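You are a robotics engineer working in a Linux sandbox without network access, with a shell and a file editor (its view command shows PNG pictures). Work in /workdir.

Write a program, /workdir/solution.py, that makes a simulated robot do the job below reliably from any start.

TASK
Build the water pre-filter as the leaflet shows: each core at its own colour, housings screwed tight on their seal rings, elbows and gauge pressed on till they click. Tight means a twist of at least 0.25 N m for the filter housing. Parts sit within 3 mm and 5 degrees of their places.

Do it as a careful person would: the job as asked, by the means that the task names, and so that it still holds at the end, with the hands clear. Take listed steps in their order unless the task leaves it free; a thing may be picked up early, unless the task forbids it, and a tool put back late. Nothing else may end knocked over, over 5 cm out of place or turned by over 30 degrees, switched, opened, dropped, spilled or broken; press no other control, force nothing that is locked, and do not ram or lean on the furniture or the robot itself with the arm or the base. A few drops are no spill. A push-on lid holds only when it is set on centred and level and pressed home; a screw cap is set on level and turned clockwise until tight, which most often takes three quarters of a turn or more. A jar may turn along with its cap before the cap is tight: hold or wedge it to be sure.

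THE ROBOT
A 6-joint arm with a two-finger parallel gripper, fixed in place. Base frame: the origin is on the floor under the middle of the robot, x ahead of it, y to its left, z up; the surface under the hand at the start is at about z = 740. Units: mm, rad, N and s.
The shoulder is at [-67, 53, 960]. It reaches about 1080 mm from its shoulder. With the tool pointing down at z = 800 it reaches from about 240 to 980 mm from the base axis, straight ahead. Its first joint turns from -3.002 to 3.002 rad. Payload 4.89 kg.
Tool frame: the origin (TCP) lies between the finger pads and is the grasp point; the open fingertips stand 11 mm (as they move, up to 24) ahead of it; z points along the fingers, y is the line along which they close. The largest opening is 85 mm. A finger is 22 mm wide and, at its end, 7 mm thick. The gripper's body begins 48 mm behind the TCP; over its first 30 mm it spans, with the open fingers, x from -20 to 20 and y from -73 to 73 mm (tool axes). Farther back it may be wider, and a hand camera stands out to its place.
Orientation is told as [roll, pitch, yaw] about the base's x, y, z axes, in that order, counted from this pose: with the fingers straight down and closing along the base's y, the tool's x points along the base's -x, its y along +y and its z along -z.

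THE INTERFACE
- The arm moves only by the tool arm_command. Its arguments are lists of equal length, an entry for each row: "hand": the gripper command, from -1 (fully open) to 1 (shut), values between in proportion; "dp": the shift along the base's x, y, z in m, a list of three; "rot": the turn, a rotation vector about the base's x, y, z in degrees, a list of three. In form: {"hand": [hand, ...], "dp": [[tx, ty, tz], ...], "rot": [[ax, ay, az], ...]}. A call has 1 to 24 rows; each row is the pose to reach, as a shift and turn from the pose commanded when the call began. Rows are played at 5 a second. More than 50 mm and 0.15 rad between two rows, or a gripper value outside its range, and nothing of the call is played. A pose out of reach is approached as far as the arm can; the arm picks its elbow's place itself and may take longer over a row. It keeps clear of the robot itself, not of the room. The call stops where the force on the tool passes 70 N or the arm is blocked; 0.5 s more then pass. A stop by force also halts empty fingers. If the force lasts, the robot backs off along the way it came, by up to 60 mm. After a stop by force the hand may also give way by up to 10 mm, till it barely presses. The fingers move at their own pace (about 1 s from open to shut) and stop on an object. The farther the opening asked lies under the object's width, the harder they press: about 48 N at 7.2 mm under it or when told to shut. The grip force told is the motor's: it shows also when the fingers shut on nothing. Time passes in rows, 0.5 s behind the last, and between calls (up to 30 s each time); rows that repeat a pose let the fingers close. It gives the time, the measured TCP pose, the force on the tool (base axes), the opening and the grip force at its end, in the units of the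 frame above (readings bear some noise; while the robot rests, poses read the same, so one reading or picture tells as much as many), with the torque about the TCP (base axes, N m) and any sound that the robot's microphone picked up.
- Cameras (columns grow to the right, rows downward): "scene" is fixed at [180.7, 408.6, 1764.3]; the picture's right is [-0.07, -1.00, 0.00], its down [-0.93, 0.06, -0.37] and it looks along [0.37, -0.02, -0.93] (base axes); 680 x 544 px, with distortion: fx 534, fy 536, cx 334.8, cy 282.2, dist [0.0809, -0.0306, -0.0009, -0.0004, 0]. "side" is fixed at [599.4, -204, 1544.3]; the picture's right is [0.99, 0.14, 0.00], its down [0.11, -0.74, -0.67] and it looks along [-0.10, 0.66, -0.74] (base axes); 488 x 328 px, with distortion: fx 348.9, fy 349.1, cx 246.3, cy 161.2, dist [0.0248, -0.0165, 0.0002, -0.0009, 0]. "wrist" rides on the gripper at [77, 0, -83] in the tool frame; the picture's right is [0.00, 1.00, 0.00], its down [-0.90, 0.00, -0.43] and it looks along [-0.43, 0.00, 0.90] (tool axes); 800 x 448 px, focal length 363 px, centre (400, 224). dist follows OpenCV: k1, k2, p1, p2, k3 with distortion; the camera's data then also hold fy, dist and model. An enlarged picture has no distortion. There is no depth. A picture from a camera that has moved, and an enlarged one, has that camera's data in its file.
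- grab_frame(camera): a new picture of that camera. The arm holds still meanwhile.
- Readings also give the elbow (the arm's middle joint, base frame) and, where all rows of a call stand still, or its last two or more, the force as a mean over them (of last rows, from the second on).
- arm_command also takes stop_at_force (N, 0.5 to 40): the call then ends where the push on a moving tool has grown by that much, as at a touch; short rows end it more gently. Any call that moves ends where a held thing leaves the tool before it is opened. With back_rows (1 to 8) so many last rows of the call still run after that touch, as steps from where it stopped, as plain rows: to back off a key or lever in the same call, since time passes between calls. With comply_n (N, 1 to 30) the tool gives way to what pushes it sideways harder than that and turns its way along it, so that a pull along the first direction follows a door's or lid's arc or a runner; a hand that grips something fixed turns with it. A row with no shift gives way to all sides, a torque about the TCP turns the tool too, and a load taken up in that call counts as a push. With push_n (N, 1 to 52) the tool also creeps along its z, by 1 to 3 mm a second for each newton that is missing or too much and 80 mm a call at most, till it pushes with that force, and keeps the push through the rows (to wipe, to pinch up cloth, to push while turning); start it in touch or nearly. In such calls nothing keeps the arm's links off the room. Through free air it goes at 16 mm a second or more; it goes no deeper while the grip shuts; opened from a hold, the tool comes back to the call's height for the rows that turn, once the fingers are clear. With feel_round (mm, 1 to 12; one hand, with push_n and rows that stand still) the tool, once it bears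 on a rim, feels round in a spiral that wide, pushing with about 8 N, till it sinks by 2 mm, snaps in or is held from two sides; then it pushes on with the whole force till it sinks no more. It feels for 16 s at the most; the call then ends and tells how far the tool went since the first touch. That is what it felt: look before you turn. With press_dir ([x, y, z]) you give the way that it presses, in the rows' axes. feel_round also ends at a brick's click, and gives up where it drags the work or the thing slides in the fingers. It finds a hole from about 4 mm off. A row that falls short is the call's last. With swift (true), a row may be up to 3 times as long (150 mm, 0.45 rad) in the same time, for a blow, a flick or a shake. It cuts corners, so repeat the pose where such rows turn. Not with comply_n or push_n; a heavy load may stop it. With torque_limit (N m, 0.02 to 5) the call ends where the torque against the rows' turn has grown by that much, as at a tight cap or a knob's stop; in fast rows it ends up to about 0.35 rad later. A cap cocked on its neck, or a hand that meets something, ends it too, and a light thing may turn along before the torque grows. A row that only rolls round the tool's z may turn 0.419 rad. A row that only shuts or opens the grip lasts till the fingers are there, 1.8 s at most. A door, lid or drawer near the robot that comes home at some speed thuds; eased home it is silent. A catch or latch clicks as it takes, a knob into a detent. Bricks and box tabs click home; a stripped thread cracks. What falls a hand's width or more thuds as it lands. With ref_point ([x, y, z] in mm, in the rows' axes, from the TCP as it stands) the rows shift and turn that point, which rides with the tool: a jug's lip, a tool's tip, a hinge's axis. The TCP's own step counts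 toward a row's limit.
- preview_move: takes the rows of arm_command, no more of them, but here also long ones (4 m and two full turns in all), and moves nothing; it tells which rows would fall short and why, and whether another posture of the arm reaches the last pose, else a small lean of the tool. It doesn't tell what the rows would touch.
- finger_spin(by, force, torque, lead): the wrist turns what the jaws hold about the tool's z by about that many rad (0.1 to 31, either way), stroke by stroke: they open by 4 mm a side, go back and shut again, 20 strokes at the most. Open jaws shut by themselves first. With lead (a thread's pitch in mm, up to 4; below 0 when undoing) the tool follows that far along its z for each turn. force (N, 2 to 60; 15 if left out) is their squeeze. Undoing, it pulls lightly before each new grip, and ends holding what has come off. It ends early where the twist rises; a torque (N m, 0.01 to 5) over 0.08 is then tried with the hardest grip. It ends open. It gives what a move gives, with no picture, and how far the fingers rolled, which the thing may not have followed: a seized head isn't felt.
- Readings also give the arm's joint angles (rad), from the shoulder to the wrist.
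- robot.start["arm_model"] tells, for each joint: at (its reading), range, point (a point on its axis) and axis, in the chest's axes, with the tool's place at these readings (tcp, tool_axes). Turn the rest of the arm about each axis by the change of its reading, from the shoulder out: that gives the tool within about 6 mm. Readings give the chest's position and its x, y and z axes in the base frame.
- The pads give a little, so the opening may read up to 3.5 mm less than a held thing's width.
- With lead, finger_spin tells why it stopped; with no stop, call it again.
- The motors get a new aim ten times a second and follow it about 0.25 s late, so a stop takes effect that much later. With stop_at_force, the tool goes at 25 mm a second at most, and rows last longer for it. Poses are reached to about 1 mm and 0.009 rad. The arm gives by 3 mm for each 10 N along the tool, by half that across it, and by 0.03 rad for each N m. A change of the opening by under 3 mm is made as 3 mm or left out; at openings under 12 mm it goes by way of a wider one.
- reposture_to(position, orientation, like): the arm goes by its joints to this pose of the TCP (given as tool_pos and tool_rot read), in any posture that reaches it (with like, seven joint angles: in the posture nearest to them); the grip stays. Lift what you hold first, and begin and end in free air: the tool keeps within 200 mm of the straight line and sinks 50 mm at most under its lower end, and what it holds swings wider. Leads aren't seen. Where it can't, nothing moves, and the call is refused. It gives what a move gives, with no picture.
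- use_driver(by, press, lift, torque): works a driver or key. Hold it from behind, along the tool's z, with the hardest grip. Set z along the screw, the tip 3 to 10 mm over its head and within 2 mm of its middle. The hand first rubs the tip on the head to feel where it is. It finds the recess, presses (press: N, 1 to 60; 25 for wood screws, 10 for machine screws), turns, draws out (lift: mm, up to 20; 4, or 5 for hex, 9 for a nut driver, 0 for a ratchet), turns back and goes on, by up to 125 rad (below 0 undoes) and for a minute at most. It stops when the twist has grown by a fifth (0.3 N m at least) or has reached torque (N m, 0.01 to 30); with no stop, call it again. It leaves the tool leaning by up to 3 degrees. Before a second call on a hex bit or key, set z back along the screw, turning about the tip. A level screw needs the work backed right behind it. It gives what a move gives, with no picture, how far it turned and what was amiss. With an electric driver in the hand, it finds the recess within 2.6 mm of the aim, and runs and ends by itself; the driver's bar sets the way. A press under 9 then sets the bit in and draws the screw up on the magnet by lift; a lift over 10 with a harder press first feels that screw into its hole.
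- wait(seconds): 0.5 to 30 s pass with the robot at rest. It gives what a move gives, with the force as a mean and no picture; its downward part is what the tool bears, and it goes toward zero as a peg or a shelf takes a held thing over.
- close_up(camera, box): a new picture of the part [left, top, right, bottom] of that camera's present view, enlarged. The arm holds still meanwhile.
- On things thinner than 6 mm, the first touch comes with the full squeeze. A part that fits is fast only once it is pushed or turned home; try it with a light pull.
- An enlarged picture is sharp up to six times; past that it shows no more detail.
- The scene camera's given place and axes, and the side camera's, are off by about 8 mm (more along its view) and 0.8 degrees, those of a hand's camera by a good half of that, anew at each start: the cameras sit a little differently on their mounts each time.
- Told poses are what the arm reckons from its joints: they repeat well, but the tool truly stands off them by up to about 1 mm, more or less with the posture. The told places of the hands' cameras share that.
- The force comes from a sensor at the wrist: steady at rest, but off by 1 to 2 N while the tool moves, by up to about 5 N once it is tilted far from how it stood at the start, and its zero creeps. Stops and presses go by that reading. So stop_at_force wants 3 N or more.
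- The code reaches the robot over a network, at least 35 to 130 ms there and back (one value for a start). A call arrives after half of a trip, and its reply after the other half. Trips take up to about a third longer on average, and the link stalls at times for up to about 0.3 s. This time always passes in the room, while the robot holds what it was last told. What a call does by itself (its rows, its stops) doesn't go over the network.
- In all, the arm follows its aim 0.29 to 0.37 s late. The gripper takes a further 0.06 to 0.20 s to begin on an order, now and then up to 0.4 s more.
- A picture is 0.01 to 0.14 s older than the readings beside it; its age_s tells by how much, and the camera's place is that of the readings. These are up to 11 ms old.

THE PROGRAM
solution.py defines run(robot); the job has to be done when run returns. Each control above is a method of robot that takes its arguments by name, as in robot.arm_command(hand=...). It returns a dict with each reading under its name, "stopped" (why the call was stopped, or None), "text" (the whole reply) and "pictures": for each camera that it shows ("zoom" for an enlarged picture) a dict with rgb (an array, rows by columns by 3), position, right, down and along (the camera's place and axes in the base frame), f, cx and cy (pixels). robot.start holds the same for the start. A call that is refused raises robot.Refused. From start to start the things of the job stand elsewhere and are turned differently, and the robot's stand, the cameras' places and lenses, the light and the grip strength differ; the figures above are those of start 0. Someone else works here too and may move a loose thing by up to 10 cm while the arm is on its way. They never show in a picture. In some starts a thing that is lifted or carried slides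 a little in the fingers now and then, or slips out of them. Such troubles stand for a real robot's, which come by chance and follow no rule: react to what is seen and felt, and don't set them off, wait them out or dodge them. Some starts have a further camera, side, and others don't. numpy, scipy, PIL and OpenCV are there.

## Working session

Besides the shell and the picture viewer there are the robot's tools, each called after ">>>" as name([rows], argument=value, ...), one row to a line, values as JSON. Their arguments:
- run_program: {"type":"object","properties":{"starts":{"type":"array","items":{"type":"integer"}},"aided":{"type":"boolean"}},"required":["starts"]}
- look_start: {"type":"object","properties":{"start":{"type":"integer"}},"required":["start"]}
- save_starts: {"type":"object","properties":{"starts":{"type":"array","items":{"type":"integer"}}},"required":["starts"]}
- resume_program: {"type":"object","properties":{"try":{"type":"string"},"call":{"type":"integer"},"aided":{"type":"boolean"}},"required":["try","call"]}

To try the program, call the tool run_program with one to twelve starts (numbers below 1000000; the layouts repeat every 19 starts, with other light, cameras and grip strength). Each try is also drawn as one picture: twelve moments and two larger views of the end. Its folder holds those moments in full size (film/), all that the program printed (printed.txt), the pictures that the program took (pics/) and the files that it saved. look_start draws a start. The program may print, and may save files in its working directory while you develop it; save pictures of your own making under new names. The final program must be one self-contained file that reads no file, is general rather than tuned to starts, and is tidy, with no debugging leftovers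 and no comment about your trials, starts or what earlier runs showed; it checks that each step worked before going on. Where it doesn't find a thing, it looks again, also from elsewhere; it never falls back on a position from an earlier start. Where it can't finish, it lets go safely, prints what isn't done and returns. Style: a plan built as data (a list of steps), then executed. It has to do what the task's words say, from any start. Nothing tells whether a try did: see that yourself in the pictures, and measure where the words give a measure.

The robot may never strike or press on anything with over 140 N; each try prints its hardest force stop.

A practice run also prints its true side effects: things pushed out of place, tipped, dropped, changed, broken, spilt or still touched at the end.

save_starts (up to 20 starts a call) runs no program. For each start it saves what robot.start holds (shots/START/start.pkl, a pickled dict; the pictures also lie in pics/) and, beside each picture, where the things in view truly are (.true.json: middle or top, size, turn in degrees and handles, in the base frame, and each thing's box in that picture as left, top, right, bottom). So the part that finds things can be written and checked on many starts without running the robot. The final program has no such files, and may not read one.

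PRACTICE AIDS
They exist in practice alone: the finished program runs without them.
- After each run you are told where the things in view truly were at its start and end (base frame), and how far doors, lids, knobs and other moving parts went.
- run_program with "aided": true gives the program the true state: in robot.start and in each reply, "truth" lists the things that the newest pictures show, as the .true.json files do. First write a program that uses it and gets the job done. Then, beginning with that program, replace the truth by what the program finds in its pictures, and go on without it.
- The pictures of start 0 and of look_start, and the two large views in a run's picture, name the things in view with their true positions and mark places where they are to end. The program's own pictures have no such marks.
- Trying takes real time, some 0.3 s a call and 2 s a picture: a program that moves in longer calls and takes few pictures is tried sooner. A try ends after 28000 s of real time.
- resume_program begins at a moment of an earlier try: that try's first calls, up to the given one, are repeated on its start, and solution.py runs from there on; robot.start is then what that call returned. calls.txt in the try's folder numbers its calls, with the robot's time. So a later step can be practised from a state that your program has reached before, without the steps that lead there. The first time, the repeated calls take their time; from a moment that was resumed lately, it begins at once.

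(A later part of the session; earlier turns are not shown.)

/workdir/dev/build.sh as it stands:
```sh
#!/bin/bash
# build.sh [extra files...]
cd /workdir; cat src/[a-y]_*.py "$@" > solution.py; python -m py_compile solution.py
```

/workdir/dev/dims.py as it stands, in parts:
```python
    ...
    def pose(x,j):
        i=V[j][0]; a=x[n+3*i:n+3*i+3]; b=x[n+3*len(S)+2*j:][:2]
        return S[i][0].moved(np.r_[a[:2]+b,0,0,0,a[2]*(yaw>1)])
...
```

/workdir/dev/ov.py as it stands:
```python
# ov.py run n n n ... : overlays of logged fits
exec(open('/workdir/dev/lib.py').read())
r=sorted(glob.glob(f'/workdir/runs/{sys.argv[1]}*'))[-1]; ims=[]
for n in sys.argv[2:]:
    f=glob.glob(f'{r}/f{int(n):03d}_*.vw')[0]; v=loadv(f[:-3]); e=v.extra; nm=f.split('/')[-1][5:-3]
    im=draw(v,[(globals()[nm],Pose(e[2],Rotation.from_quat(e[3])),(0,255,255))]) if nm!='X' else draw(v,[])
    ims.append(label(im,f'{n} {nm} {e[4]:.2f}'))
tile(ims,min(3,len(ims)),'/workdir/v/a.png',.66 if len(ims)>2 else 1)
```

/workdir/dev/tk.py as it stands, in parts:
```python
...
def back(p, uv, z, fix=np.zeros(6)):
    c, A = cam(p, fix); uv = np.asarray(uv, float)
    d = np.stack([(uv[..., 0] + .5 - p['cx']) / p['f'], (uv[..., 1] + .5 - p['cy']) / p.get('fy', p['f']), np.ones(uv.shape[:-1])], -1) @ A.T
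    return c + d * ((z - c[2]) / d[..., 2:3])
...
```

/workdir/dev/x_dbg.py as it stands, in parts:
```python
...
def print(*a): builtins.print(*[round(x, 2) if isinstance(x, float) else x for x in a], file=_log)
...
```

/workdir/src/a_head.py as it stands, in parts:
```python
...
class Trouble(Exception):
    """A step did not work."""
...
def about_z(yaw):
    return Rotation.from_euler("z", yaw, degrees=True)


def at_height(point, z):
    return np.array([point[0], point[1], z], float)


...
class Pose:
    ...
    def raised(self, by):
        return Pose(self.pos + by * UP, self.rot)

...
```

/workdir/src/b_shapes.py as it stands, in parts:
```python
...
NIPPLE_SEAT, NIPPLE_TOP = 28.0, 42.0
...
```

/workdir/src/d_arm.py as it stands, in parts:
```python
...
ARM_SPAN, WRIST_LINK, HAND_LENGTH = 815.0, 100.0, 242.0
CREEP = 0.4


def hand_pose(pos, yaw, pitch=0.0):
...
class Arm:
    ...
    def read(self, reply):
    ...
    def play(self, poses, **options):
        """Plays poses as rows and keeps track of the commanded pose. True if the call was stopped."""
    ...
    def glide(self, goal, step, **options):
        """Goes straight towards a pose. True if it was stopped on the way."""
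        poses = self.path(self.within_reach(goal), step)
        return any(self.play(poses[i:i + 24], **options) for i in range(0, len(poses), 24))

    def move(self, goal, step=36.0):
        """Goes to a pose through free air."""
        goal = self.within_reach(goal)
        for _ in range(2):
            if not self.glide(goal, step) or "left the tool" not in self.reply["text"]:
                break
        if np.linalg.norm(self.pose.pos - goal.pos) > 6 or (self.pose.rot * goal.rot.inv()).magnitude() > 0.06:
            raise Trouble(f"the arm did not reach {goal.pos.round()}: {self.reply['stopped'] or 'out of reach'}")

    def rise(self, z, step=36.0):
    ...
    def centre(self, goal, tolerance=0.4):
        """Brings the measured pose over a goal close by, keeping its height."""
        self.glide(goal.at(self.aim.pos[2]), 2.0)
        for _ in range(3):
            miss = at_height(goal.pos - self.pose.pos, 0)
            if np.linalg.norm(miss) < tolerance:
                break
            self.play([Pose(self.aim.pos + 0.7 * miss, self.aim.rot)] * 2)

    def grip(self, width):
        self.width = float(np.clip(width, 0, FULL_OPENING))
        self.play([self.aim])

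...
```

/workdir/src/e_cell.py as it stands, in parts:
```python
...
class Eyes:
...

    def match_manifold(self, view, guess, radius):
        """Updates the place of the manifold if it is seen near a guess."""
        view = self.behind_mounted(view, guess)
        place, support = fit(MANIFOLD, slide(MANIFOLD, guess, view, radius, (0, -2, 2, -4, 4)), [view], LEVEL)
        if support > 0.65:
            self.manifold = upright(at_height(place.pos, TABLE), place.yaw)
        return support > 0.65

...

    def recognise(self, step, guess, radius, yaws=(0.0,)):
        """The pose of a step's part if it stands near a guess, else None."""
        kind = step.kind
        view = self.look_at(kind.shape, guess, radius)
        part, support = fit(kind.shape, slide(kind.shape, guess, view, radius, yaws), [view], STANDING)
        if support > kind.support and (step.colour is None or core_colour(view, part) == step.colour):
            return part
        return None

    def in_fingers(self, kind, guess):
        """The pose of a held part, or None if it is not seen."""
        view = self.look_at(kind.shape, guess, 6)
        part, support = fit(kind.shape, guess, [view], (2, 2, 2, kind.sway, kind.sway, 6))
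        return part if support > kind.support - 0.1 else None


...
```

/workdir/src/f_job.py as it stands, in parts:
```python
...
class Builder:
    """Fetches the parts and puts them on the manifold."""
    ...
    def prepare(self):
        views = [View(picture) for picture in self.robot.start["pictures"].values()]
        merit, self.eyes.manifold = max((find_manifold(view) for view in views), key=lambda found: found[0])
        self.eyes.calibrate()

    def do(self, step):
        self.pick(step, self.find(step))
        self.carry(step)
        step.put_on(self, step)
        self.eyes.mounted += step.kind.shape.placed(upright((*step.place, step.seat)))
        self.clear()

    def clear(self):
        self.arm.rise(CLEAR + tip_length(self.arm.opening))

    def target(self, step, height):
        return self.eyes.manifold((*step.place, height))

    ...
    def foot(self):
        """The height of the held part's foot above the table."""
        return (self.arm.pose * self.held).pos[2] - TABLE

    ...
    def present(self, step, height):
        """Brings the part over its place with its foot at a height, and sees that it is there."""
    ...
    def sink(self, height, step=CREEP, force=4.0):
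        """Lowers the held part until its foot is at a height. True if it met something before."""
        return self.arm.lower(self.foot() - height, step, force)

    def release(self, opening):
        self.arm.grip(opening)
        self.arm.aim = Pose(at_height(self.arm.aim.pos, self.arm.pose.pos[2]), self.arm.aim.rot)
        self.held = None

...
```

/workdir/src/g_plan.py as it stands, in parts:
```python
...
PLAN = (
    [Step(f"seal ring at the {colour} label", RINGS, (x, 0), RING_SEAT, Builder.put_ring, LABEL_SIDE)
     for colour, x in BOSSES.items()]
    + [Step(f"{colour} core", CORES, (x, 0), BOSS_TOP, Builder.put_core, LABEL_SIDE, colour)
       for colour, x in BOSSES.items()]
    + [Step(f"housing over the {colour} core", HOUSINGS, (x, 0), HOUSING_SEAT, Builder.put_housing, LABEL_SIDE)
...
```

>>> run_program(starts=[16,3])

```text
start 16: the program ran to its end; ended at 125 s after 71 calls; force stops 0; side effects: none; picture: runs/017_start16/film.png
truly, at the start (base frame, mm): filter manifold middle [516.0, 517.0, 774.0], turned 106.0 degrees; seal ring middle [137.0, 742.0, 754.0], turned -45.0 degrees; white filter core middle [222.0, 827.0, 786.0], turned -45.0 degrees; seal ring middle [190.0, 689.0, 754.0], turned -45.0 degrees; orange filter core middle [275.0, 774.0, 786.0], turned -45.0 degrees; seal ring middle [243.0, 636.0, 754.0], turned -45.0 degrees; black filter core middle [328.0, 721.0, 786.0], turned -45.0 degrees; filter housing middle [685.0, 337.0, 794.0], turned -44.0 degrees; filter housing middle [791.0, 338.0, 794.0], turned -44.0 degrees; filter housing middle [792.0, 232.0, 794.0], turned -44.0 degrees; elbow fitting middle [690.0, 213.0, 761.0], turned -44.0 degrees; elbow fitting middle [733.0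, 171.0, 761.0], turned -44.0 degrees; pressure gauge middle [638.0, 267.0, 762.0], turned -44.0 degrees; filter housing tray middle [756.0, 302.0, 748.0], turned -44.0 degrees
truly, at the end (base frame, mm): filter manifold middle [516.0, 517.0, 774.0], turned 106.0 degrees; seal ring middle [137.0, 742.0, 754.0], turned -45.0 degrees; white filter core middle [222.0, 827.0, 786.0], turned -45.0 degrees; seal ring middle [190.0, 689.0, 754.0], turned -45.0 degrees; orange filter core middle [275.0, 774.0, 786.0], turned -45.0 degrees; seal ring middle [243.0, 636.0, 754.0], turned -45.0 degrees; black filter core middle [328.0, 721.0, 786.0], turned -45.0 degrees; filter housing middle [685.0, 337.0, 794.0], turned -44.0 degrees; filter housing middle [791.0, 338.0, 794.0], turned -44.0 degrees; filter housing middle [792.0, 232.0, 794.0], turned -44.0 degrees; elbow fitting middle [541.0, 375.0, 786.0], turned 118.0 degrees; elbow fitting middle [733.0, 171.0, 761.0], turned -44.0 degrees; pressure gauge middle [638.0, 267.0, 762.0], turned -44.0 degrees; filter housing tray middle [756.0, 302.0, 748.0], turned -44.0 degrees

start 3: the program ran to its end; ended at 202 s after 127 calls; force stops 0; side effects: none; picture: runs/017_start3/film.png
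truly, at the start (base frame, mm): filter manifold middle [396.0, 450.0, 774.0], turned -113.0 degrees; seal ring middle [77.0, 765.0, 754.0], turned -53.0 degrees; white filter core middle [173.0, 837.0, 786.0], turned -53.0 degrees; seal ring middle [122.0, 705.0, 754.0], turned -53.0 degrees; orange filter core middle [218.0, 776.0, 786.0], turned -53.0 degrees; seal ring middle [166.0, 645.0, 754.0], turned -53.0 degrees; black filter core middle [263.0, 716.0, 786.0], turned -53.0 degrees; filter housing middle [573.0, 382.0, 794.0], turned -45.0 degrees; filter housing middle [679.0, 382.0, 794.0], turned -45.0 degrees; filter housing middle [679.0, 276.0, 794.0], turned -45.0 degrees; elbow fitting middle [576.0, 258.0, 761.0], turned -45.0 degrees; elbow fitting middle [618.0, 215.0, 761.0], turned -45.0 degrees; pressure gauge middle [525.0, 313.0, 762.0], turned -45.0 degrees
truly, at the end (base frame, mm): filter manifold middle [396.0, 450.0, 774.0], turned -113.0 degrees; seal ring middle [77.0, 765.0, 754.0], turned -53.0 degrees; white filter core middle [173.0, 837.0, 786.0], turned -53.0 degrees; seal ring middle [122.0, 705.0, 754.0], turned -53.0 degrees; orange filter core middle [218.0, 776.0, 786.0], turned -53.0 degrees; seal ring middle [166.0, 645.0, 754.0], turned -53.0 degrees; black filter core middle [263.0, 716.0, 786.0], turned -53.0 degrees; filter housing middle [573.0, 382.0, 794.0], turned -45.0 degrees; filter housing middle [679.0, 382.0, 794.0], turned -45.0 degrees; filter housing middle [682.0, 278.0, 794.0], turned -47.0 degrees; elbow fitting middle [467.0, 575.0, 785.0], turned -112.0 degrees; elbow fitting middle [355.0, 317.0, 793.0], turned -121.0 degrees; pressure gauge middle [418.0, 590.0, 787.0], turned -115.0 degrees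; pre-filter leaflet middle [582.0, 791.0, 873.0], turned -46.0 degrees; filter core tray middle [202.0, 764.0, 748.0], turned -53.0 degrees; filter housing tray middle [643.0, 346.0, 748.0], turned -45.0 degrees
```

```bash
cd /workdir && for r in 017_start16 017_start3; do grep -v 'calibrate' runs/$r/log.txt | awk '!/press/ || (++n%2==0) || /snap/' | cut -c1-130 | sed 's/in_fingers //; s/match_manifold //; s/recognise //'| grep -v MANIFOLD; done
```

```text
== elbow at IN t 24.1 call 9
   f006_ELBOW sup 0.34 [211.93 838.81 744.1 ] d [0.78 0.99 0.1 ] yaw -26.5 tilt 0.1
   f007_ELBOW sup 0.35 [131.2  745.99 743.56] d [ 0.65 -0.93 -0.44] yaw -53.8 tilt 0.1
   f008_ELBOW sup 0.34 [189.57 674.42 743.99] d [ 1.27  0.17 -0.01] yaw 61.3 tilt 0.1
   f009_ELBOW sup 0.31 [323.39 726.33 743.96] d [-0.36 -0.6  -0.04] yaw -124.1 tilt 0.1
   f010_ELBOW sup 0.41 [571.07 716.15 744.14] d [0.94 0.08 0.14] yaw -162.5 tilt 0.1
   f011_ELBOW sup 0.98 [687.84 209.2  744.38] d [0.83 0.22 0.38] yaw -44.5 tilt 0.1
   f012_ELBOW sup 0.99 [687.51 209.62 744.44] d [-0.33  0.41  0.06] yaw -44.1 tilt 0.1
   f013_ELBOW sup 0.99 [687.76 209.64 743.35] d [ 0.25 -0.47 -1.09] yaw -44.3 tilt 0.3
   f014_ELBOW sup 0.97 [687.63 210.21 899.94] d [ 0.07  0.27 -0.21] yaw -45.1 tilt 0.7
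  held [ -0.26  -4.92 -41.66] [-0.02 -0.6  -0.89] op 28.1 48.8
   f015_ELBOW sup 0.99 [547.09 375.59 900.17] d [ 1.13 -0.73  0.21] yaw 106.5 tilt 1.7
  held [  0.3   -5.01 -41.55] [-0.31 -1.76 -0.56] op 28.1 48.7
   f017_ELBOW sup 1.00 [547.37 373.3  791.33] d [ 0.97 -1.38  0.6 ] yaw 105.8 tilt 0.3
  held [  0.21  -4.98 -41.29] [-0.22 -2.14 -0.77] op 28.1 48.6
miss [ 0.23 -0.22  0.42] call 41
  # 43 stopped in row 5: the force on the tool changed by as much as was aske heard None [541.4, 375.2, 823.3] F [0.2, -0.1, 0.7] 
touch True 42.02 [ 0.2 -0.1  0.7] call 43
  press 42.02 -2.0 [-0.83 -0.78  5.36] [0.01, 0.03, 0.01] None
  press 42.02 -4.0 [-1.95 -1.44  9.9 ] [0.03, 0.09, 0.01] None
  press 42.02 -6.0 [-3.07 -2.04 14.52] [0.0, 0.1, 0.02] None
  press 42.02 -8.0 [-4.14 -2.7  19.14] [-0.04, 0.16, 0.02] None
  press 42.03 -10.0 [-5.17 -3.35 23.72] [-0.03, 0.18, 0.03] None
  press 42.03 -12.0 [-6.2  -3.96 28.28] [-0.01, 0.2, 0.03] None
  press 41.93 -13.9 [-7.24 -4.66 32.87] [0.02, 0.25, 0.03] None
  press 41.93 -15.9 [-8.26 -5.25 37.44] [-0.05, 0.28, 0.03] None
  press 41.85 -17.8 [-8.16 -7.34 41.87] [-0.11, 0.27, 0.02] None
  press 41.45 -19.4 [-8.35 -7.8  44.24] [-0.1, 0.35, 0.03] None
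   f019_ELBOW sup 0.99 [548.64 374.79 781.76] d [ 1.27 -0.53  0.31] yaw 106.8 tilt 0.9
  held [  0.71  -5.01 -41.07] [-0.37 -3.08 -0.27] op 28.1 48.7
foot 41.76
!! TROUBLE ('the arm did not reach [541. 376. 921.]: out of reach',) call 66
== elbow at OUT t 116.6 call 67
!! TROUBLE ('the arm did not reach [ 541.  376. 1080.]: out of reach',) call 68
!! TROUBLE ('the arm did not reach [ 737.  288. 1080.]: out of reach',) call 70
== elbow at IN t 24.6 call 9
   f006_ELBOW sup 0.34 [181.61 652.47 743.56] d [ 0.57 -0.11 -0.44] yaw -157.3 tilt 0.1
   f007_ELBOW sup 0.43 [117.93 710.01 744.17] d [ 0.72 -0.87  0.17] yaw 141.5 tilt 0.1
   f008_ELBOW sup 0.46 [ 94.13 769.86 743.56] d [ 0.54  0.97 -0.44] yaw -161.7 tilt 0.1
   f009_ELBOW sup 0.37 [165.39 829.99 744.15] d [0.14 0.05 0.15] yaw 8.4 tilt 0.3
   f010_ELBOW sup 0.40 [138.75 664.57 743.62] d [ 0.02  1.69 -0.38] yaw -50.3 tilt 0.3
   f011_ELBOW sup 0.39 [517.35 308.09 743.9 ] d [ 0.17  1.44 -0.1 ] yaw -100.2 tilt 0.1
   f012_ELBOW sup 1.00 [572.21 253.82 744.16] d [ 0.39 -0.27  0.16] yaw -45.0 tilt 0.1
   f013_ELBOW sup 0.99 [572.15 254.32 744.65] d [-0.06  0.5   0.49] yaw -44.7 tilt 0.1
   f014_ELBOW sup 0.99 [572.84 253.98 743.77] d [ 0.19 -0.34 -0.88] yaw -44.8 tilt 0.4
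   f015_ELBOW sup 0.95 [572.58 253.68 900.07] d [-0.66 -0.5   0.3 ] yaw -44.9 tilt 0.5
  held [ -0.49  -5.06 -41.98] [-0.06 -0.7  -0.32] op 27.9 52.6
   f016_ELBOW sup 0.98 [461.04 575.79 900.34] d [-1.13 -1.52  0.41] yaw -113.5 tilt 2.3
  held [ -0.13  -5.07 -41.36] [-0.34 -2.42 -0.4 ] op 27.9 52.7
   f018_ELBOW sup 0.98 [461.69 576.   790.97] d [-0.61 -0.42  0.22] yaw -113.8 tilt 1.1
  held [ -0.97  -5.   -41.08] [-0.28 -1.29 -0.75] op 27.9 53.0
miss [0.09 0.39 0.04] call 43
  # 45 stopped in row 4: the force on the tool changed by as much as was aske heard None [466.4, 572.4, 823.5] F [0.1, 0.6, 1.6] o
touch True 42.43 [0.1 0.6 1.6] call 45
  press 42.35 -1.9 [-0.47 -0.16  5.78] [-0.08, 0.0, -0.01] None
  press 42.35 -3.9 [-1.23 -1.   10.04] [-0.08, 0.1, 0.0] None
  press 42.35 -5.9 [-2.1  -1.85 14.13] [-0.12, 0.09, 0.0] None
  press 42.35 -7.9 [-2.92 -2.65 18.31] [-0.17, 0.12, 0.01] None
  press 42.35 -9.9 [-3.69 -3.48 22.47] [-0.14, 0.08, 0.01] None
  press 42.36 -11.9 [-1.62 -2.59 25.85] [-0.01, 0.14, 0.02] None
  press 42.26 -13.8 [-2.61 -3.39 30.16] [-0.04, 0.1, 0.02] None
  press 42.25 -15.8 [-3.52 -4.3  34.52] [-0.06, 0.13, 0.02] None
  press 42.16 -17.7 [-3.82 -4.98 38.52] [-0.07, 0.11, 0.03] None
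  press 41.96 -19.5 [-3.91 -6.23 42.48] [-0.04, 0.23, 0.04] None
  # 66 None heard snap [467.4, 574.3, 808.0] F [2.3, 2.6, 11.6] op 27.9
  press 26.92 -5.5 [ 0.15 -1.7  25.1 ] [-0.13, 0.06, 0.07] snap
   f020_ELBOW sup 0.93 [463.43 578.83 769.05] d [-0.29  0.99  2.12] yaw -114.0 tilt 3.5
  held [ -3.18  -4.98 -38.96] [-0.37  2.28 -1.56] op 27.9 52.7
foot 29.05
== elbow at OUT t 116.2 call 69
   f021_ELBOW sup 0.41 [531.76 318.24 743.98] d [-0.19 -0.28 -0.02] yaw 165.7 tilt 0.1
   f022_ELBOW sup 0.99 [614.71 211.46 744.12] d [0.21 0.13 0.12] yaw -45.0 tilt 0.0
   f023_ELBOW sup 0.99 [614.76 211.71 744.27] d [0.05 0.24 0.16] yaw -45.3 tilt 0.2
   f024_ELBOW sup 0.98 [614.25 211.95 743.27] d [-0.51  0.24 -1.01] yaw -45.0 tilt 0.3
   f025_ELBOW sup 0.99 [614.27 211.9  894.77] d [ 0.31 -0.28  0.01] yaw -43.7 tilt 0.8
  held [ -1.62   5.03 -36.17] [  0.52   0.76 161.36] op 29.2 52.3
   f026_ELBOW sup 1.00 [349.04 314.76 894.7 ] d [-0.41  1.73  0.26] yaw -114.0 tilt 2.1
  held [ -0.91   4.88 -35.92] [  0.05   2.29 160.78] op 28.9 52.5
   f028_ELBOW sup 1.00 [348.51 314.51 786.19] d [-1.18  0.25  0.48] yaw -113.1 tilt 0.3
  held [ -1.1    5.01 -35.47] [ -0.2    2.73 161.19] op 28.9 53.0
   f030_ELBOW sup 0.99 [348.35 314.43 785.34] d [-0.61 -0.38  0.06] yaw -113.2 tilt 1.1
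  held [ -2.11   4.91 -35.17] [  0.47   1.43 161.18] op 28.9 52.7
   f032_ELBOW sup 1.00 [348.18 315.1  785.21] d [-0.82  0.94 -0.34] yaw -113.4 tilt 0.4
  held [ -2.04   4.87 -35.38] [  0.69   1.2  160.9 ] op 28.9 52.7
!! TROUBLE ('the part could not be brought over its place',) call 100
== pressure gauge t 162.5 call 102
   f034_GAUGE sup 0.81 [524.18 311.8  744.19] d [ 0.66 -0.61  0.19] yaw -45.0 tilt 0.1
   f035_GAUGE sup 0.80 [524.29 312.33 744.13] d [ 0.11  0.53 -0.06] yaw -45.0 tilt 0.1
   f036_GAUGE sup 0.90 [524.28 312.54 743.86] d [-0.02  0.2  -0.27] yaw -44.9 tilt 0.1
   f037_GAUGE sup 0.99 [524.74 312.65 891.58] d [ 1.18 -0.12 -2.58] yaw -47.2 tilt 0.7
  held [  0.39   0.13 -40.36] [  0.9   -0.21 -67.3 ] op 35.2 52.5
   f038_GAUGE sup 0.97 [417.34 589.41 894.87] d [-0.41 -1.    0.44] yaw -113.4 tilt 1.0
  held [  0.48   0.08 -40.36] [  0.97  -0.38 -67.38] op 35.2 52.7
   f040_GAUGE sup 0.99 [417.65 589.52 785.05] d [-0.42 -0.34  0.01] yaw -113.2 tilt 0.9
  held [ -0.08   0.12 -40.31] [  0.21   0.07 -67.23] op 35.2 53.0
!! TROUBLE ('the arm did not reach [418. 590. 831.]: out of reach',) call 125
```

```bash
cd /workdir && python dev/ov.py 017_start3 17 18 19 20 30 31; grep MANIFOLD runs/017_start3/log.txt | cut -c1-130;  grep '#\|!!' runs/017_start3/log.txt runs/017_start16/log.txt | cut -c1-200 | tail -4
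```

```text
   f001_MANIFOLD calibrate sup 0.96 [402.07 442.46 737.07] d [0.41 0.88 3.07] yaw -113.3 tilt 0.6
   f002_MANIFOLD calibrate sup 0.87 [409.38 441.46 736.71] d [-1.38 -0.58  2.71] yaw -113.3 tilt 0.3
   f003_MANIFOLD calibrate sup 0.91 [410.71 448.58 736.84] d [ 0.2  -1.49  2.84] yaw -113.5 tilt 1.0
   f004_MANIFOLD calibrate sup 0.89 [402.71 449.21 737.86] d [ 0.92 -0.37  3.86] yaw -113.4 tilt 1.5
   f005_MANIFOLD calibrate sup 0.90 [406.01 445.65 740.  ] d [-0.24  0.06 -0.  ] yaw -113.3 tilt 0.0
   f017_MANIFOLD match_manifold sup 0.92 [405.98 445.21 739.79] d [-0.03 -0.44 -0.21] yaw -113.3 tilt 0.0
   f019_MANIFOLD match_manifold sup 0.90 [405.63 445.02 739.54] d [-0.35 -0.83 -0.46] yaw -113.3 tilt 0.0
   f027_MANIFOLD match_manifold sup 0.82 [406.18 445.67 739.64] d [-0.35 -0.25 -0.36] yaw -113.5 tilt 0.0
   f029_MANIFOLD match_manifold sup 0.98 [405.27 445.73 739.48] d [ 0.31  1.27 -0.52] yaw -113.3 tilt 0.0
   f031_MANIFOLD match_manifold sup 1.00 [405.44 445.8  739.4 ] d [ 0.17  1.28 -0.6 ] yaw -113.3 tilt 0.0
   f033_MANIFOLD match_manifold sup 0.97 [405.2  445.96 739.48] d [ 0.37  0.77 -0.52] yaw -113.2 tilt 0.0
   f039_MANIFOLD match_manifold sup 0.94 [405.74 445.27 740.09] d [-0.31  0.16  0.09] yaw -113.3 tilt 0.0
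   f041_MANIFOLD match_manifold sup 1.00 [406.11 445.32 740.  ] d [0.36 0.05 0.  ] yaw -113.2 tilt 0.0
runs/017_start16/log.txt:  # 43 stopped in row 5: the force on the tool changed by as much as was aske heard None [541.4, 375.2, 823.3] F [0.2, -0.1, 0.7] op 28.1
runs/017_start16/log.txt:!! TROUBLE ('the arm did not reach [541. 376. 921.]: out of reach',) call 66
runs/017_start16/log.txt:!! TROUBLE ('the arm did not reach [ 541.  376. 1080.]: out of reach',) call 68
runs/017_start16/log.txt:!! TROUBLE ('the arm did not reach [ 737.  288. 1080.]: out of reach',) call 70
```

View /workdir/v/a.png

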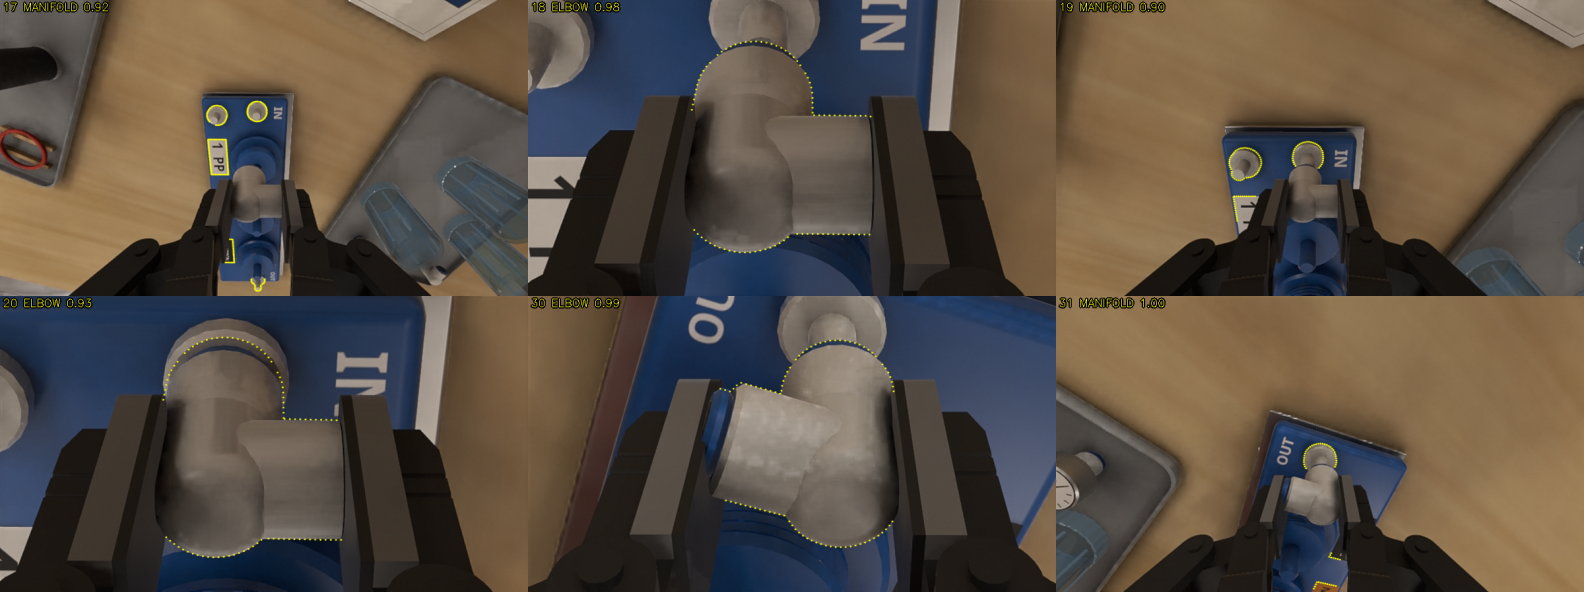

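```bash
cd /workdir && python - <<'E'
s=open('src/d_arm.py').read()
s=s.replace('''        for _ in range(2):
            if not self.glide(goal, step) or "left the tool" not in self.reply["text"]:
                break
        if np.linalg.norm(self.pose.pos - goal.pos) > 6 or (self.pose.rot * goal.rot.inv()).magnitude() > 0.06:
            raise Trouble(f"the arm did not reach {goal.pos.round()}: {self.reply['stopped'] or 'out of reach'}")
''','''        for _ in range(3):
            if self.glide(goal, step) and "left the tool" not in self.reply["text"]:
                break
            if np.linalg.norm(self.pose.pos - goal.pos) < 2.5 and (self.pose.rot * goal.rot.inv()).magnitude() < 0.03:
                return
            self.aim = self.pose
        raise Trouble(f"the arm did not reach {goal.pos.round()}: {self.reply['stopped'] or 'it fell short'}")
''')
s=s.replace('''    def grip(self''','''    def push(self, force, **options):
        """Pushes straight down with a force, and takes the push back. Returns the reply at full force."""
        self.play([self.aim] * 12, push_n=force, press_dir=[0, 0, -1], **options)
        reply = self.reply
        self.relax()
        return reply

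    def relax(self):
        for _ in range(4):
            if self.force[2] > 1.5:
                self.play([self.aim.raised(GIVE * self.force[2] * share) for share in (0.5, 1, 1, 1)])
        self.aim = self.pose

    def grip(self''')
s=s.replace("CREEP = 0.4\n","CREEP = 0.4\nGIVE = 0.4\n")
open('src/d_arm.py','w').write(s)
s=open('src/f_job.py').read()
s=s.replace('''        self.arm.grip(opening)
        self.arm.aim = Pose(at_height(self.arm.aim.pos, self.arm.pose.pos[2]), self.arm.aim.rot)
''','''        self.arm.grip(opening)
''')
open('src/f_job.py','w').write(s)
E
cat > dev/x_a.py <<'E'
def put(self, step):
    arm = self.arm
    self.present(step, NIPPLE_TOP + 9)
    loc = lambda: about_z(-arm.pose.yaw).apply((arm.pose * self.held).pos - self.target(step, 0))
    print('miss', loc(), 'call', _calls[0])
    r = self.sink(NIPPLE_SEAT - 3)
    print('touch', r, loc(), arm.force, 'call', _calls[0])
    if self.foot() > 38:
        t = arm.reply['clock']; r = arm.push(10, feel_round=3)
        print('felt', r['text'].split('clock')[0], r['clock'] - t, r['ft_force'], loc(), arm.force)
    for i in range(30):
        if self.foot() > 36: break
        arm.play([arm.aim.raised(-d) for d in (0.5, 1, 1, 1)])
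        print('  press', loc(), arm.force, arm.reply.get('heard'))
        if arm.reply.get('heard') or arm.force[2] > 44 or self.foot() < 20: break
    arm.relax()
    for i in range(3):
        arm.play([arm.aim.raised(d) for d in (0.5, 1, 1, 1)]); print('  pull', loc(), arm.force)
    arm.play([arm.aim.raised(-3)] * 3)
    self.release(step.kind.opening)
def xrun(robot):
    b = Builder(robot); b.prepare(); b.viewpoints = b.viewpoints[1:] + b.viewpoints[:1]
    for step in PLAN[9:]:
        step.put_on = put
        if step.name == 'elbow at OUT': step.hand_turns = (200, 160)
        try: b.do(step)
        except Trouble: b.arm.grip(60); b.clear()
E
dev/build.sh dev/x_dbg.py dev/x_a.py
```

```text
(no output)
```

>>> run_program(starts=[16,3])

```text
start 16: the program ran to its end; ended at 179 s after 92 calls; force stops 0; side effects: none; picture: runs/018_start16/film.png
truly, at the start (base frame, mm): filter manifold middle [516.0, 517.0, 774.0], turned 106.0 degrees; seal ring middle [137.0, 742.0, 754.0], turned -45.0 degrees; white filter core middle [222.0, 827.0, 786.0], turned -45.0 degrees; seal ring middle [190.0, 689.0, 754.0], turned -45.0 degrees; orange filter core middle [275.0, 774.0, 786.0], turned -45.0 degrees; seal ring middle [243.0, 636.0, 754.0], turned -45.0 degrees; black filter core middle [328.0, 721.0, 786.0], turned -45.0 degrees; filter housing middle [685.0, 337.0, 794.0], turned -44.0 degrees; filter housing middle [791.0, 338.0, 794.0], turned -44.0 degrees; filter housing middle [792.0, 232.0, 794.0], turned -44.0 degrees; elbow fitting middle [690.0, 213.0, 761.0], turned -44.0 degrees; elbow fitting middle [733.0, 171.0, 761.0], turned -44.0 degrees; pressure gauge middle [638.0, 267.0, 762.0], turned -44.0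 degrees; filter housing tray middle [756.0, 302.0, 748.0], turned -44.0 degrees
truly, at the end (base frame, mm): filter manifold middle [516.0, 517.0, 774.0], turned 106.0 degrees; seal ring middle [137.0, 742.0, 754.0], turned -45.0 degrees; white filter core middle [222.0, 827.0, 786.0], turned -45.0 degrees; seal ring middle [190.0, 689.0, 754.0], turned -45.0 degrees; orange filter core middle [275.0, 774.0, 786.0], turned -45.0 degrees; seal ring middle [243.0, 636.0, 754.0], turned -45.0 degrees; black filter core middle [328.0, 721.0, 786.0], turned -45.0 degrees; filter housing middle [686.0, 336.0, 794.0], turned -45.0 degrees; filter housing middle [791.0, 338.0, 794.0], turned -44.0 degrees; filter housing middle [796.0, 236.0, 794.0], turned -44.0 degrees; elbow fitting middle [690.0, 213.0, 761.0], turned -44.0 degrees; elbow fitting middle [461.0, 650.0, 785.0], turned 106.0 degrees; pressure gauge middle [728.0, 371.0, 759.0], turned 53.0 degrees; filter housing tray middle [757.0, 302.0, 748.0], turned -44.0 degrees; pre-filter leaflet middle [663.0, 746.0, 873.0], turned -46.0 degrees

start 3: the program ran to its end; ended at 249 s after 132 calls; force stops 0; side effects: none; picture: runs/018_start3/film.png
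truly, at the start (base frame, mm): filter manifold middle [396.0, 450.0, 774.0], turned -113.0 degrees; seal ring middle [77.0, 765.0, 754.0], turned -53.0 degrees; white filter core middle [173.0, 837.0, 786.0], turned -53.0 degrees; seal ring middle [122.0, 705.0, 754.0], turned -53.0 degrees; orange filter core middle [218.0, 776.0, 786.0], turned -53.0 degrees; seal ring middle [166.0, 645.0, 754.0], turned -53.0 degrees; black filter core middle [263.0, 716.0, 786.0], turned -53.0 degrees; filter housing middle [573.0, 382.0, 794.0], turned -45.0 degrees; filter housing middle [679.0, 382.0, 794.0], turned -45.0 degrees; filter housing middle [679.0, 276.0, 794.0], turned -45.0 degrees; elbow fitting middle [576.0, 258.0, 761.0], turned -45.0 degrees; elbow fitting middle [618.0, 215.0, 761.0], turned -45.0 degrees; pressure gauge middle [525.0, 313.0, 762.0], turned -45.0 degrees
truly, at the end (base frame, mm): filter manifold middle [394.0, 450.0, 774.0], turned -113.0 degrees; seal ring middle [77.0, 765.0, 754.0], turned -53.0 degrees; white filter core middle [173.0, 837.0, 786.0], turned -53.0 degrees; seal ring middle [122.0, 705.0, 754.0], turned -53.0 degrees; orange filter core middle [218.0, 776.0, 786.0], turned -53.0 degrees; seal ring middle [166.0, 645.0, 754.0], turned -53.0 degrees; black filter core middle [263.0, 716.0, 786.0], turned -53.0 degrees; filter housing middle [573.0, 381.0, 794.0], turned -45.0 degrees; filter housing middle [679.0, 381.0, 794.0], turned -45.0 degrees; filter housing middle [679.0, 276.0, 794.0], turned -46.0 degrees; elbow fitting middle [465.0, 576.0, 785.0], turned -111.0 degrees; elbow fitting middle [353.0, 312.0, 785.0], turned -113.0 degrees; pressure gauge middle [524.0, 312.0, 762.0], turned -45.0 degrees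; filter housing tray middle [643.0, 346.0, 748.0], turned -45.0 degrees
```

```bash
cd /workdir && for r in runs/018*; do grep -v '^   f\|held' $r/log.txt | cut -c1-330; done
```

```text
== elbow at IN t 25.0 call 9
  # 20 stopped in row 6: the force on the tool changed by as much as was aske heard None [734.6, 170.1, 802.0] F [0.5, -0.3, -0.8] op 45.4
!! TROUBLE ('the hand met something on its way down',) call 20
== elbow at OUT t 50.9 call 22
miss [ 0.02 -0.5  51.42] call 47
  # 50 stopped in row 15: the force on the tool changed by as much as was ask heard None [461.1, 647.2, 811.3] F [0.3, -0.9, 1.1] op 28.8
touch True [ 0.71 -0.7  29.03] [ 0.3 -0.9  1.1] call 50
  press [ 0.9  -0.48 28.91] [-1.51 -2.26  2.9 ] None
  press [ 0.88 -0.46 28.93] [-0.81 -1.42  4.48] None
  press [ 0.73 -0.54 28.83] [-0.29 -3.01  6.48] None
  press [ 0.91 -0.49 28.83] [-1.29 -2.2   8.37] None
  press [ 0.97 -0.41 28.73] [-1.85 -2.5  10.33] None
  press [ 0.97 -0.41 28.73] [-2.23 -2.87 12.23] None
  press [ 0.97 -0.41 28.63] [-2.68 -3.4  14.27] None
  press [ 0.93 -0.33 28.64] [-3.1  -3.93 16.26] None
  press [ 0.93 -0.33 28.64] [-3.56 -4.41 18.18] None
  press [ 0.88 -0.33 28.54] [-3.89 -4.84 19.97] None
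  press [ 0.88 -0.33 28.54] [-4.31 -5.34 22.03] None
  press [ 0.7  -0.07 28.44] [-4.66 -5.86 24.04] None
  press [ 0.7  -0.07 28.44] [-4.98 -6.26 25.84] None
  press [ 0.7  -0.07 28.44] [-5.01 -6.31 26.02] None
  # 65 None heard snap [460.8, 647.1, 809.7] F [-7.8, -8.5, 28.0] op 28.8
  press [ 0.62 -0.96 27.43] [-7.29 -7.94 27.79] snap
  pull [ 0.68 -0.88 27.43] [-2.03 -2.89 -1.03]
  pull [ 0.68 -0.88 27.43] [-1.7  -2.47 -2.98]
  pull [ 0.68 -0.88 27.43] [-1.67 -2.34 -5.58]
== pressure gauge t 145.0 call 73
!! TROUBLE ('the part is not seen in the fingers',) call 91
  # 92 None heard thud [588.9, 394.2, 944.5] F [0.7, -0.5, -0.3] op 59.8
== elbow at IN t 25.4 call 9
miss [ 0.48  0.65 51.49] call 37
  # 39 stopped in row 6: the force on the tool changed by as much as was aske heard None [466.9, 572.7, 819.9] F [-0.3, 1.7, 1.5] op 27.9
touch True [-1.02  0.98 41.19] [-0.3  1.7  1.5] call 39
felt  18.9 [-2.3, -3.0, 4.4] [-1.54 -1.11 30.92] [-0.95 -3.21  0.72]
  press [-1.69 -1.35 30.33] [-1.55 -2.97  1.49] None
  press [-1.69 -1.35 30.03] [-1.75 -2.95  2.23] None
  press [-1.67 -1.26 29.94] [-2.45 -2.49  4.33] None
  press [-1.73 -1.26 29.93] [-2.26 -4.41  6.44] None
  press [-1.71 -1.17 29.94] [-3.16 -3.31  8.41] None
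  press [-1.73 -1.29 29.83] [-2.91 -5.32 10.57] None
  press [-1.74 -1.24 29.85] [-3.9  -4.17 12.59] None
  press [-1.76 -1.2  29.83] [-3.63 -6.35 14.75] None
  press [-1.74 -1.26 29.84] [-4.54 -5.88 16.76] None
  press [-1.75 -1.25 29.83] [-4.77 -6.84 18.73] None
  press [-1.67 -0.9  29.43] [-4.99 -7.42 20.78] None
  press [-1.69 -0.81 29.44] [-6.13 -6.07 22.81] None
  press [-1.67 -0.9  29.43] [-5.83 -8.13 24.93] None
  press [-1.76 -0.98 29.43] [-6.11 -8.79 26.95] None
  press [-1.69 -0.89 29.45] [-7.25 -7.38 28.98] None
  press [-1.79 -0.88 29.33] [-6.95 -9.46 31.08] None
  press [-1.82 -0.92 29.35] [-8.   -8.29 33.09] None
  press [-1.83 -0.88 29.34] [ -7.66 -10.3   35.2 ] None
  press [-1.85 -0.83 29.25] [-8.77 -9.1  37.18] None
  press [-1.87 -0.79 29.24] [ -8.45 -11.15  39.35] None
  press [-2.02 -0.77 29.15] [ -9.47 -10.02  41.2 ] None
  press [-1.99 -0.79 29.14] [ -9.53 -12.42  43.45] None
  # 64 None heard snap [465.2, 574.2, 807.1] F [-9.0, -13.7, 44.0] op 27.9
  press [-1.41 -1.14 28.37] [ -9.94 -13.19  43.98] snap
  pull [-1.41 -1.02 28.34] [-0.5  -3.99 -1.96]
  pull [-1.41 -1.09 28.35] [-0.08 -3.52 -4.11]
  pull [-1.43 -1.32 28.35] [-0.22 -3.05 -6.53]
== elbow at OUT t 146.4 call 73
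miss [ 0.7  -0.51 51.06] call 101
  # 104 stopped in row 11: the force on the tool changed by as much as was ask heard None [354.9, 315.2, 810.7] F [-0.1, -1.1, 1.2] op 28.9
touch True [-0.51 -0.49 29.06] [-0.1 -1.1  1.2] call 104
  press [-0.4  -0.46 29.05] [ 0.81 -3.6   3.93] None
  press [-0.4  -0.73 28.95] [-0.5  -2.11  6.48] None
  press [-0.38 -0.68 28.96] [-0.06 -4.6   9.47] None
  press [-0.38 -0.68 28.86] [-0.53 -5.17 12.32] None
  press [-0.38 -0.68 28.86] [-1.09 -5.59 15.16] None
  press [-0.38 -0.64 28.87] [-1.5  -5.79 17.93] None
  press [-0.37 -0.74 28.77] [-1.96 -6.09 20.74] None
  press [-0.36 -0.84 28.77] [-2.38 -6.37 23.38] None
  press [-0.38 -0.8  28.77] [-2.87 -6.6  26.18] None
  press [-0.27 -0.89 28.57] [-3.32 -6.69 28.79] None
  press [-0.27 -0.89 28.57] [-3.27 -6.65 28.82] None
  press [-0.15 -0.98 28.58] [-3.73 -6.89 31.6 ] None
  press [-0.04 -1.07 28.28] [-4.08 -6.89 33.95] None
  # 118 None heard snap [355.1, 315.1, 808.7] F [-4.5, -7.4, 33.4] op 28.9
  press [-0.68 -0.66 27.07] [-4.49 -6.78 33.46] snap
  pull [-0.68 -0.49 27.06] [ 3.06 -2.49 -5.11]
  pull [-0.44  0.36 27.16] [ 0.56 -2.54 -8.47]
  pull [-0.41 -0.14 28.07] [-1.44 -2.74 -8.65]
== pressure gauge t 237.2 call 125
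!! TROUBLE ('the part is no longer where it was',) call 131
```

```bash
cd /workdir && tail -9 runs/018_start16/log.txt | cut -c1-150; tail -5 runs/018_start3/log.txt | cut -c1-150;  a=$(grep GAUGE runs/018_start16/log.txt | tail -2 | awk '{print substr($1,2,3)+0}'); python dev/ov.py 018_start16 $a; cp v/a.png v/b.png;  a=$(grep GAUGE runs/018_start3/log.txt | tail -2 | awk '{print substr($1,2,3)+0}'); python dev/ov.py 018_start3 $a; python -c "
import cv2,numpy as np
cv2.imwrite('v/a.png',np.vstack([cv2.imread('v/b.png'),cv2.imread('v/a.png')]))"
```

```text
== pressure gauge t 145.0 call 73
   f017_GAUGE recognise sup 1.00 [638.87 266.47 744.25] d [ 0.79 -0.35  0.25] yaw -44.5 tilt 0.0
   f018_GAUGE recognise sup 0.92 [638.9  267.05 744.14] d [ 0.03  0.58 -0.1 ] yaw -44.5 tilt 0.1
   f019_GAUGE recognise sup 0.86 [639.44 267.25 743.88] d [ 0.04  0.2  -0.26] yaw -44.4 tilt 0.2
   f020_GAUGE in_fingers sup 1.00 [638.87 267.76 900.29] d [ 0.33  0.41 -0.09] yaw -44.5 tilt 0.1
  held [ -0.54  -0.   -43.91] [ -0.12  -0.19 -65.41] op 35.6 48.4
   f021_GAUGE in_fingers sup 0.27 [590.7  395.08 901.42] d [1.39 0.98 0.84] yaw 105.0 tilt 2.4
!! TROUBLE ('the part is not seen in the fingers',) call 91
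  # 92 None heard thud [588.9, 394.2, 944.5] F [0.7, -0.5, -0.3] op 59.8
  pull [-0.41 -0.14 28.07] [-1.44 -2.74 -8.65]
== pressure gauge t 237.2 call 125
   f024_GAUGE recognise sup 0.83 [524.3  311.21 744.06] d [ 0.75 -0.82  0.06] yaw -45.0 tilt 0.1
   f025_GAUGE recognise sup 0.34 [529.72 311.28 745.08] d [0.75 0.07 1.02] yaw -45.7 tilt 0.3
!! TROUBLE ('the part is no longer where it was',) call 131
```

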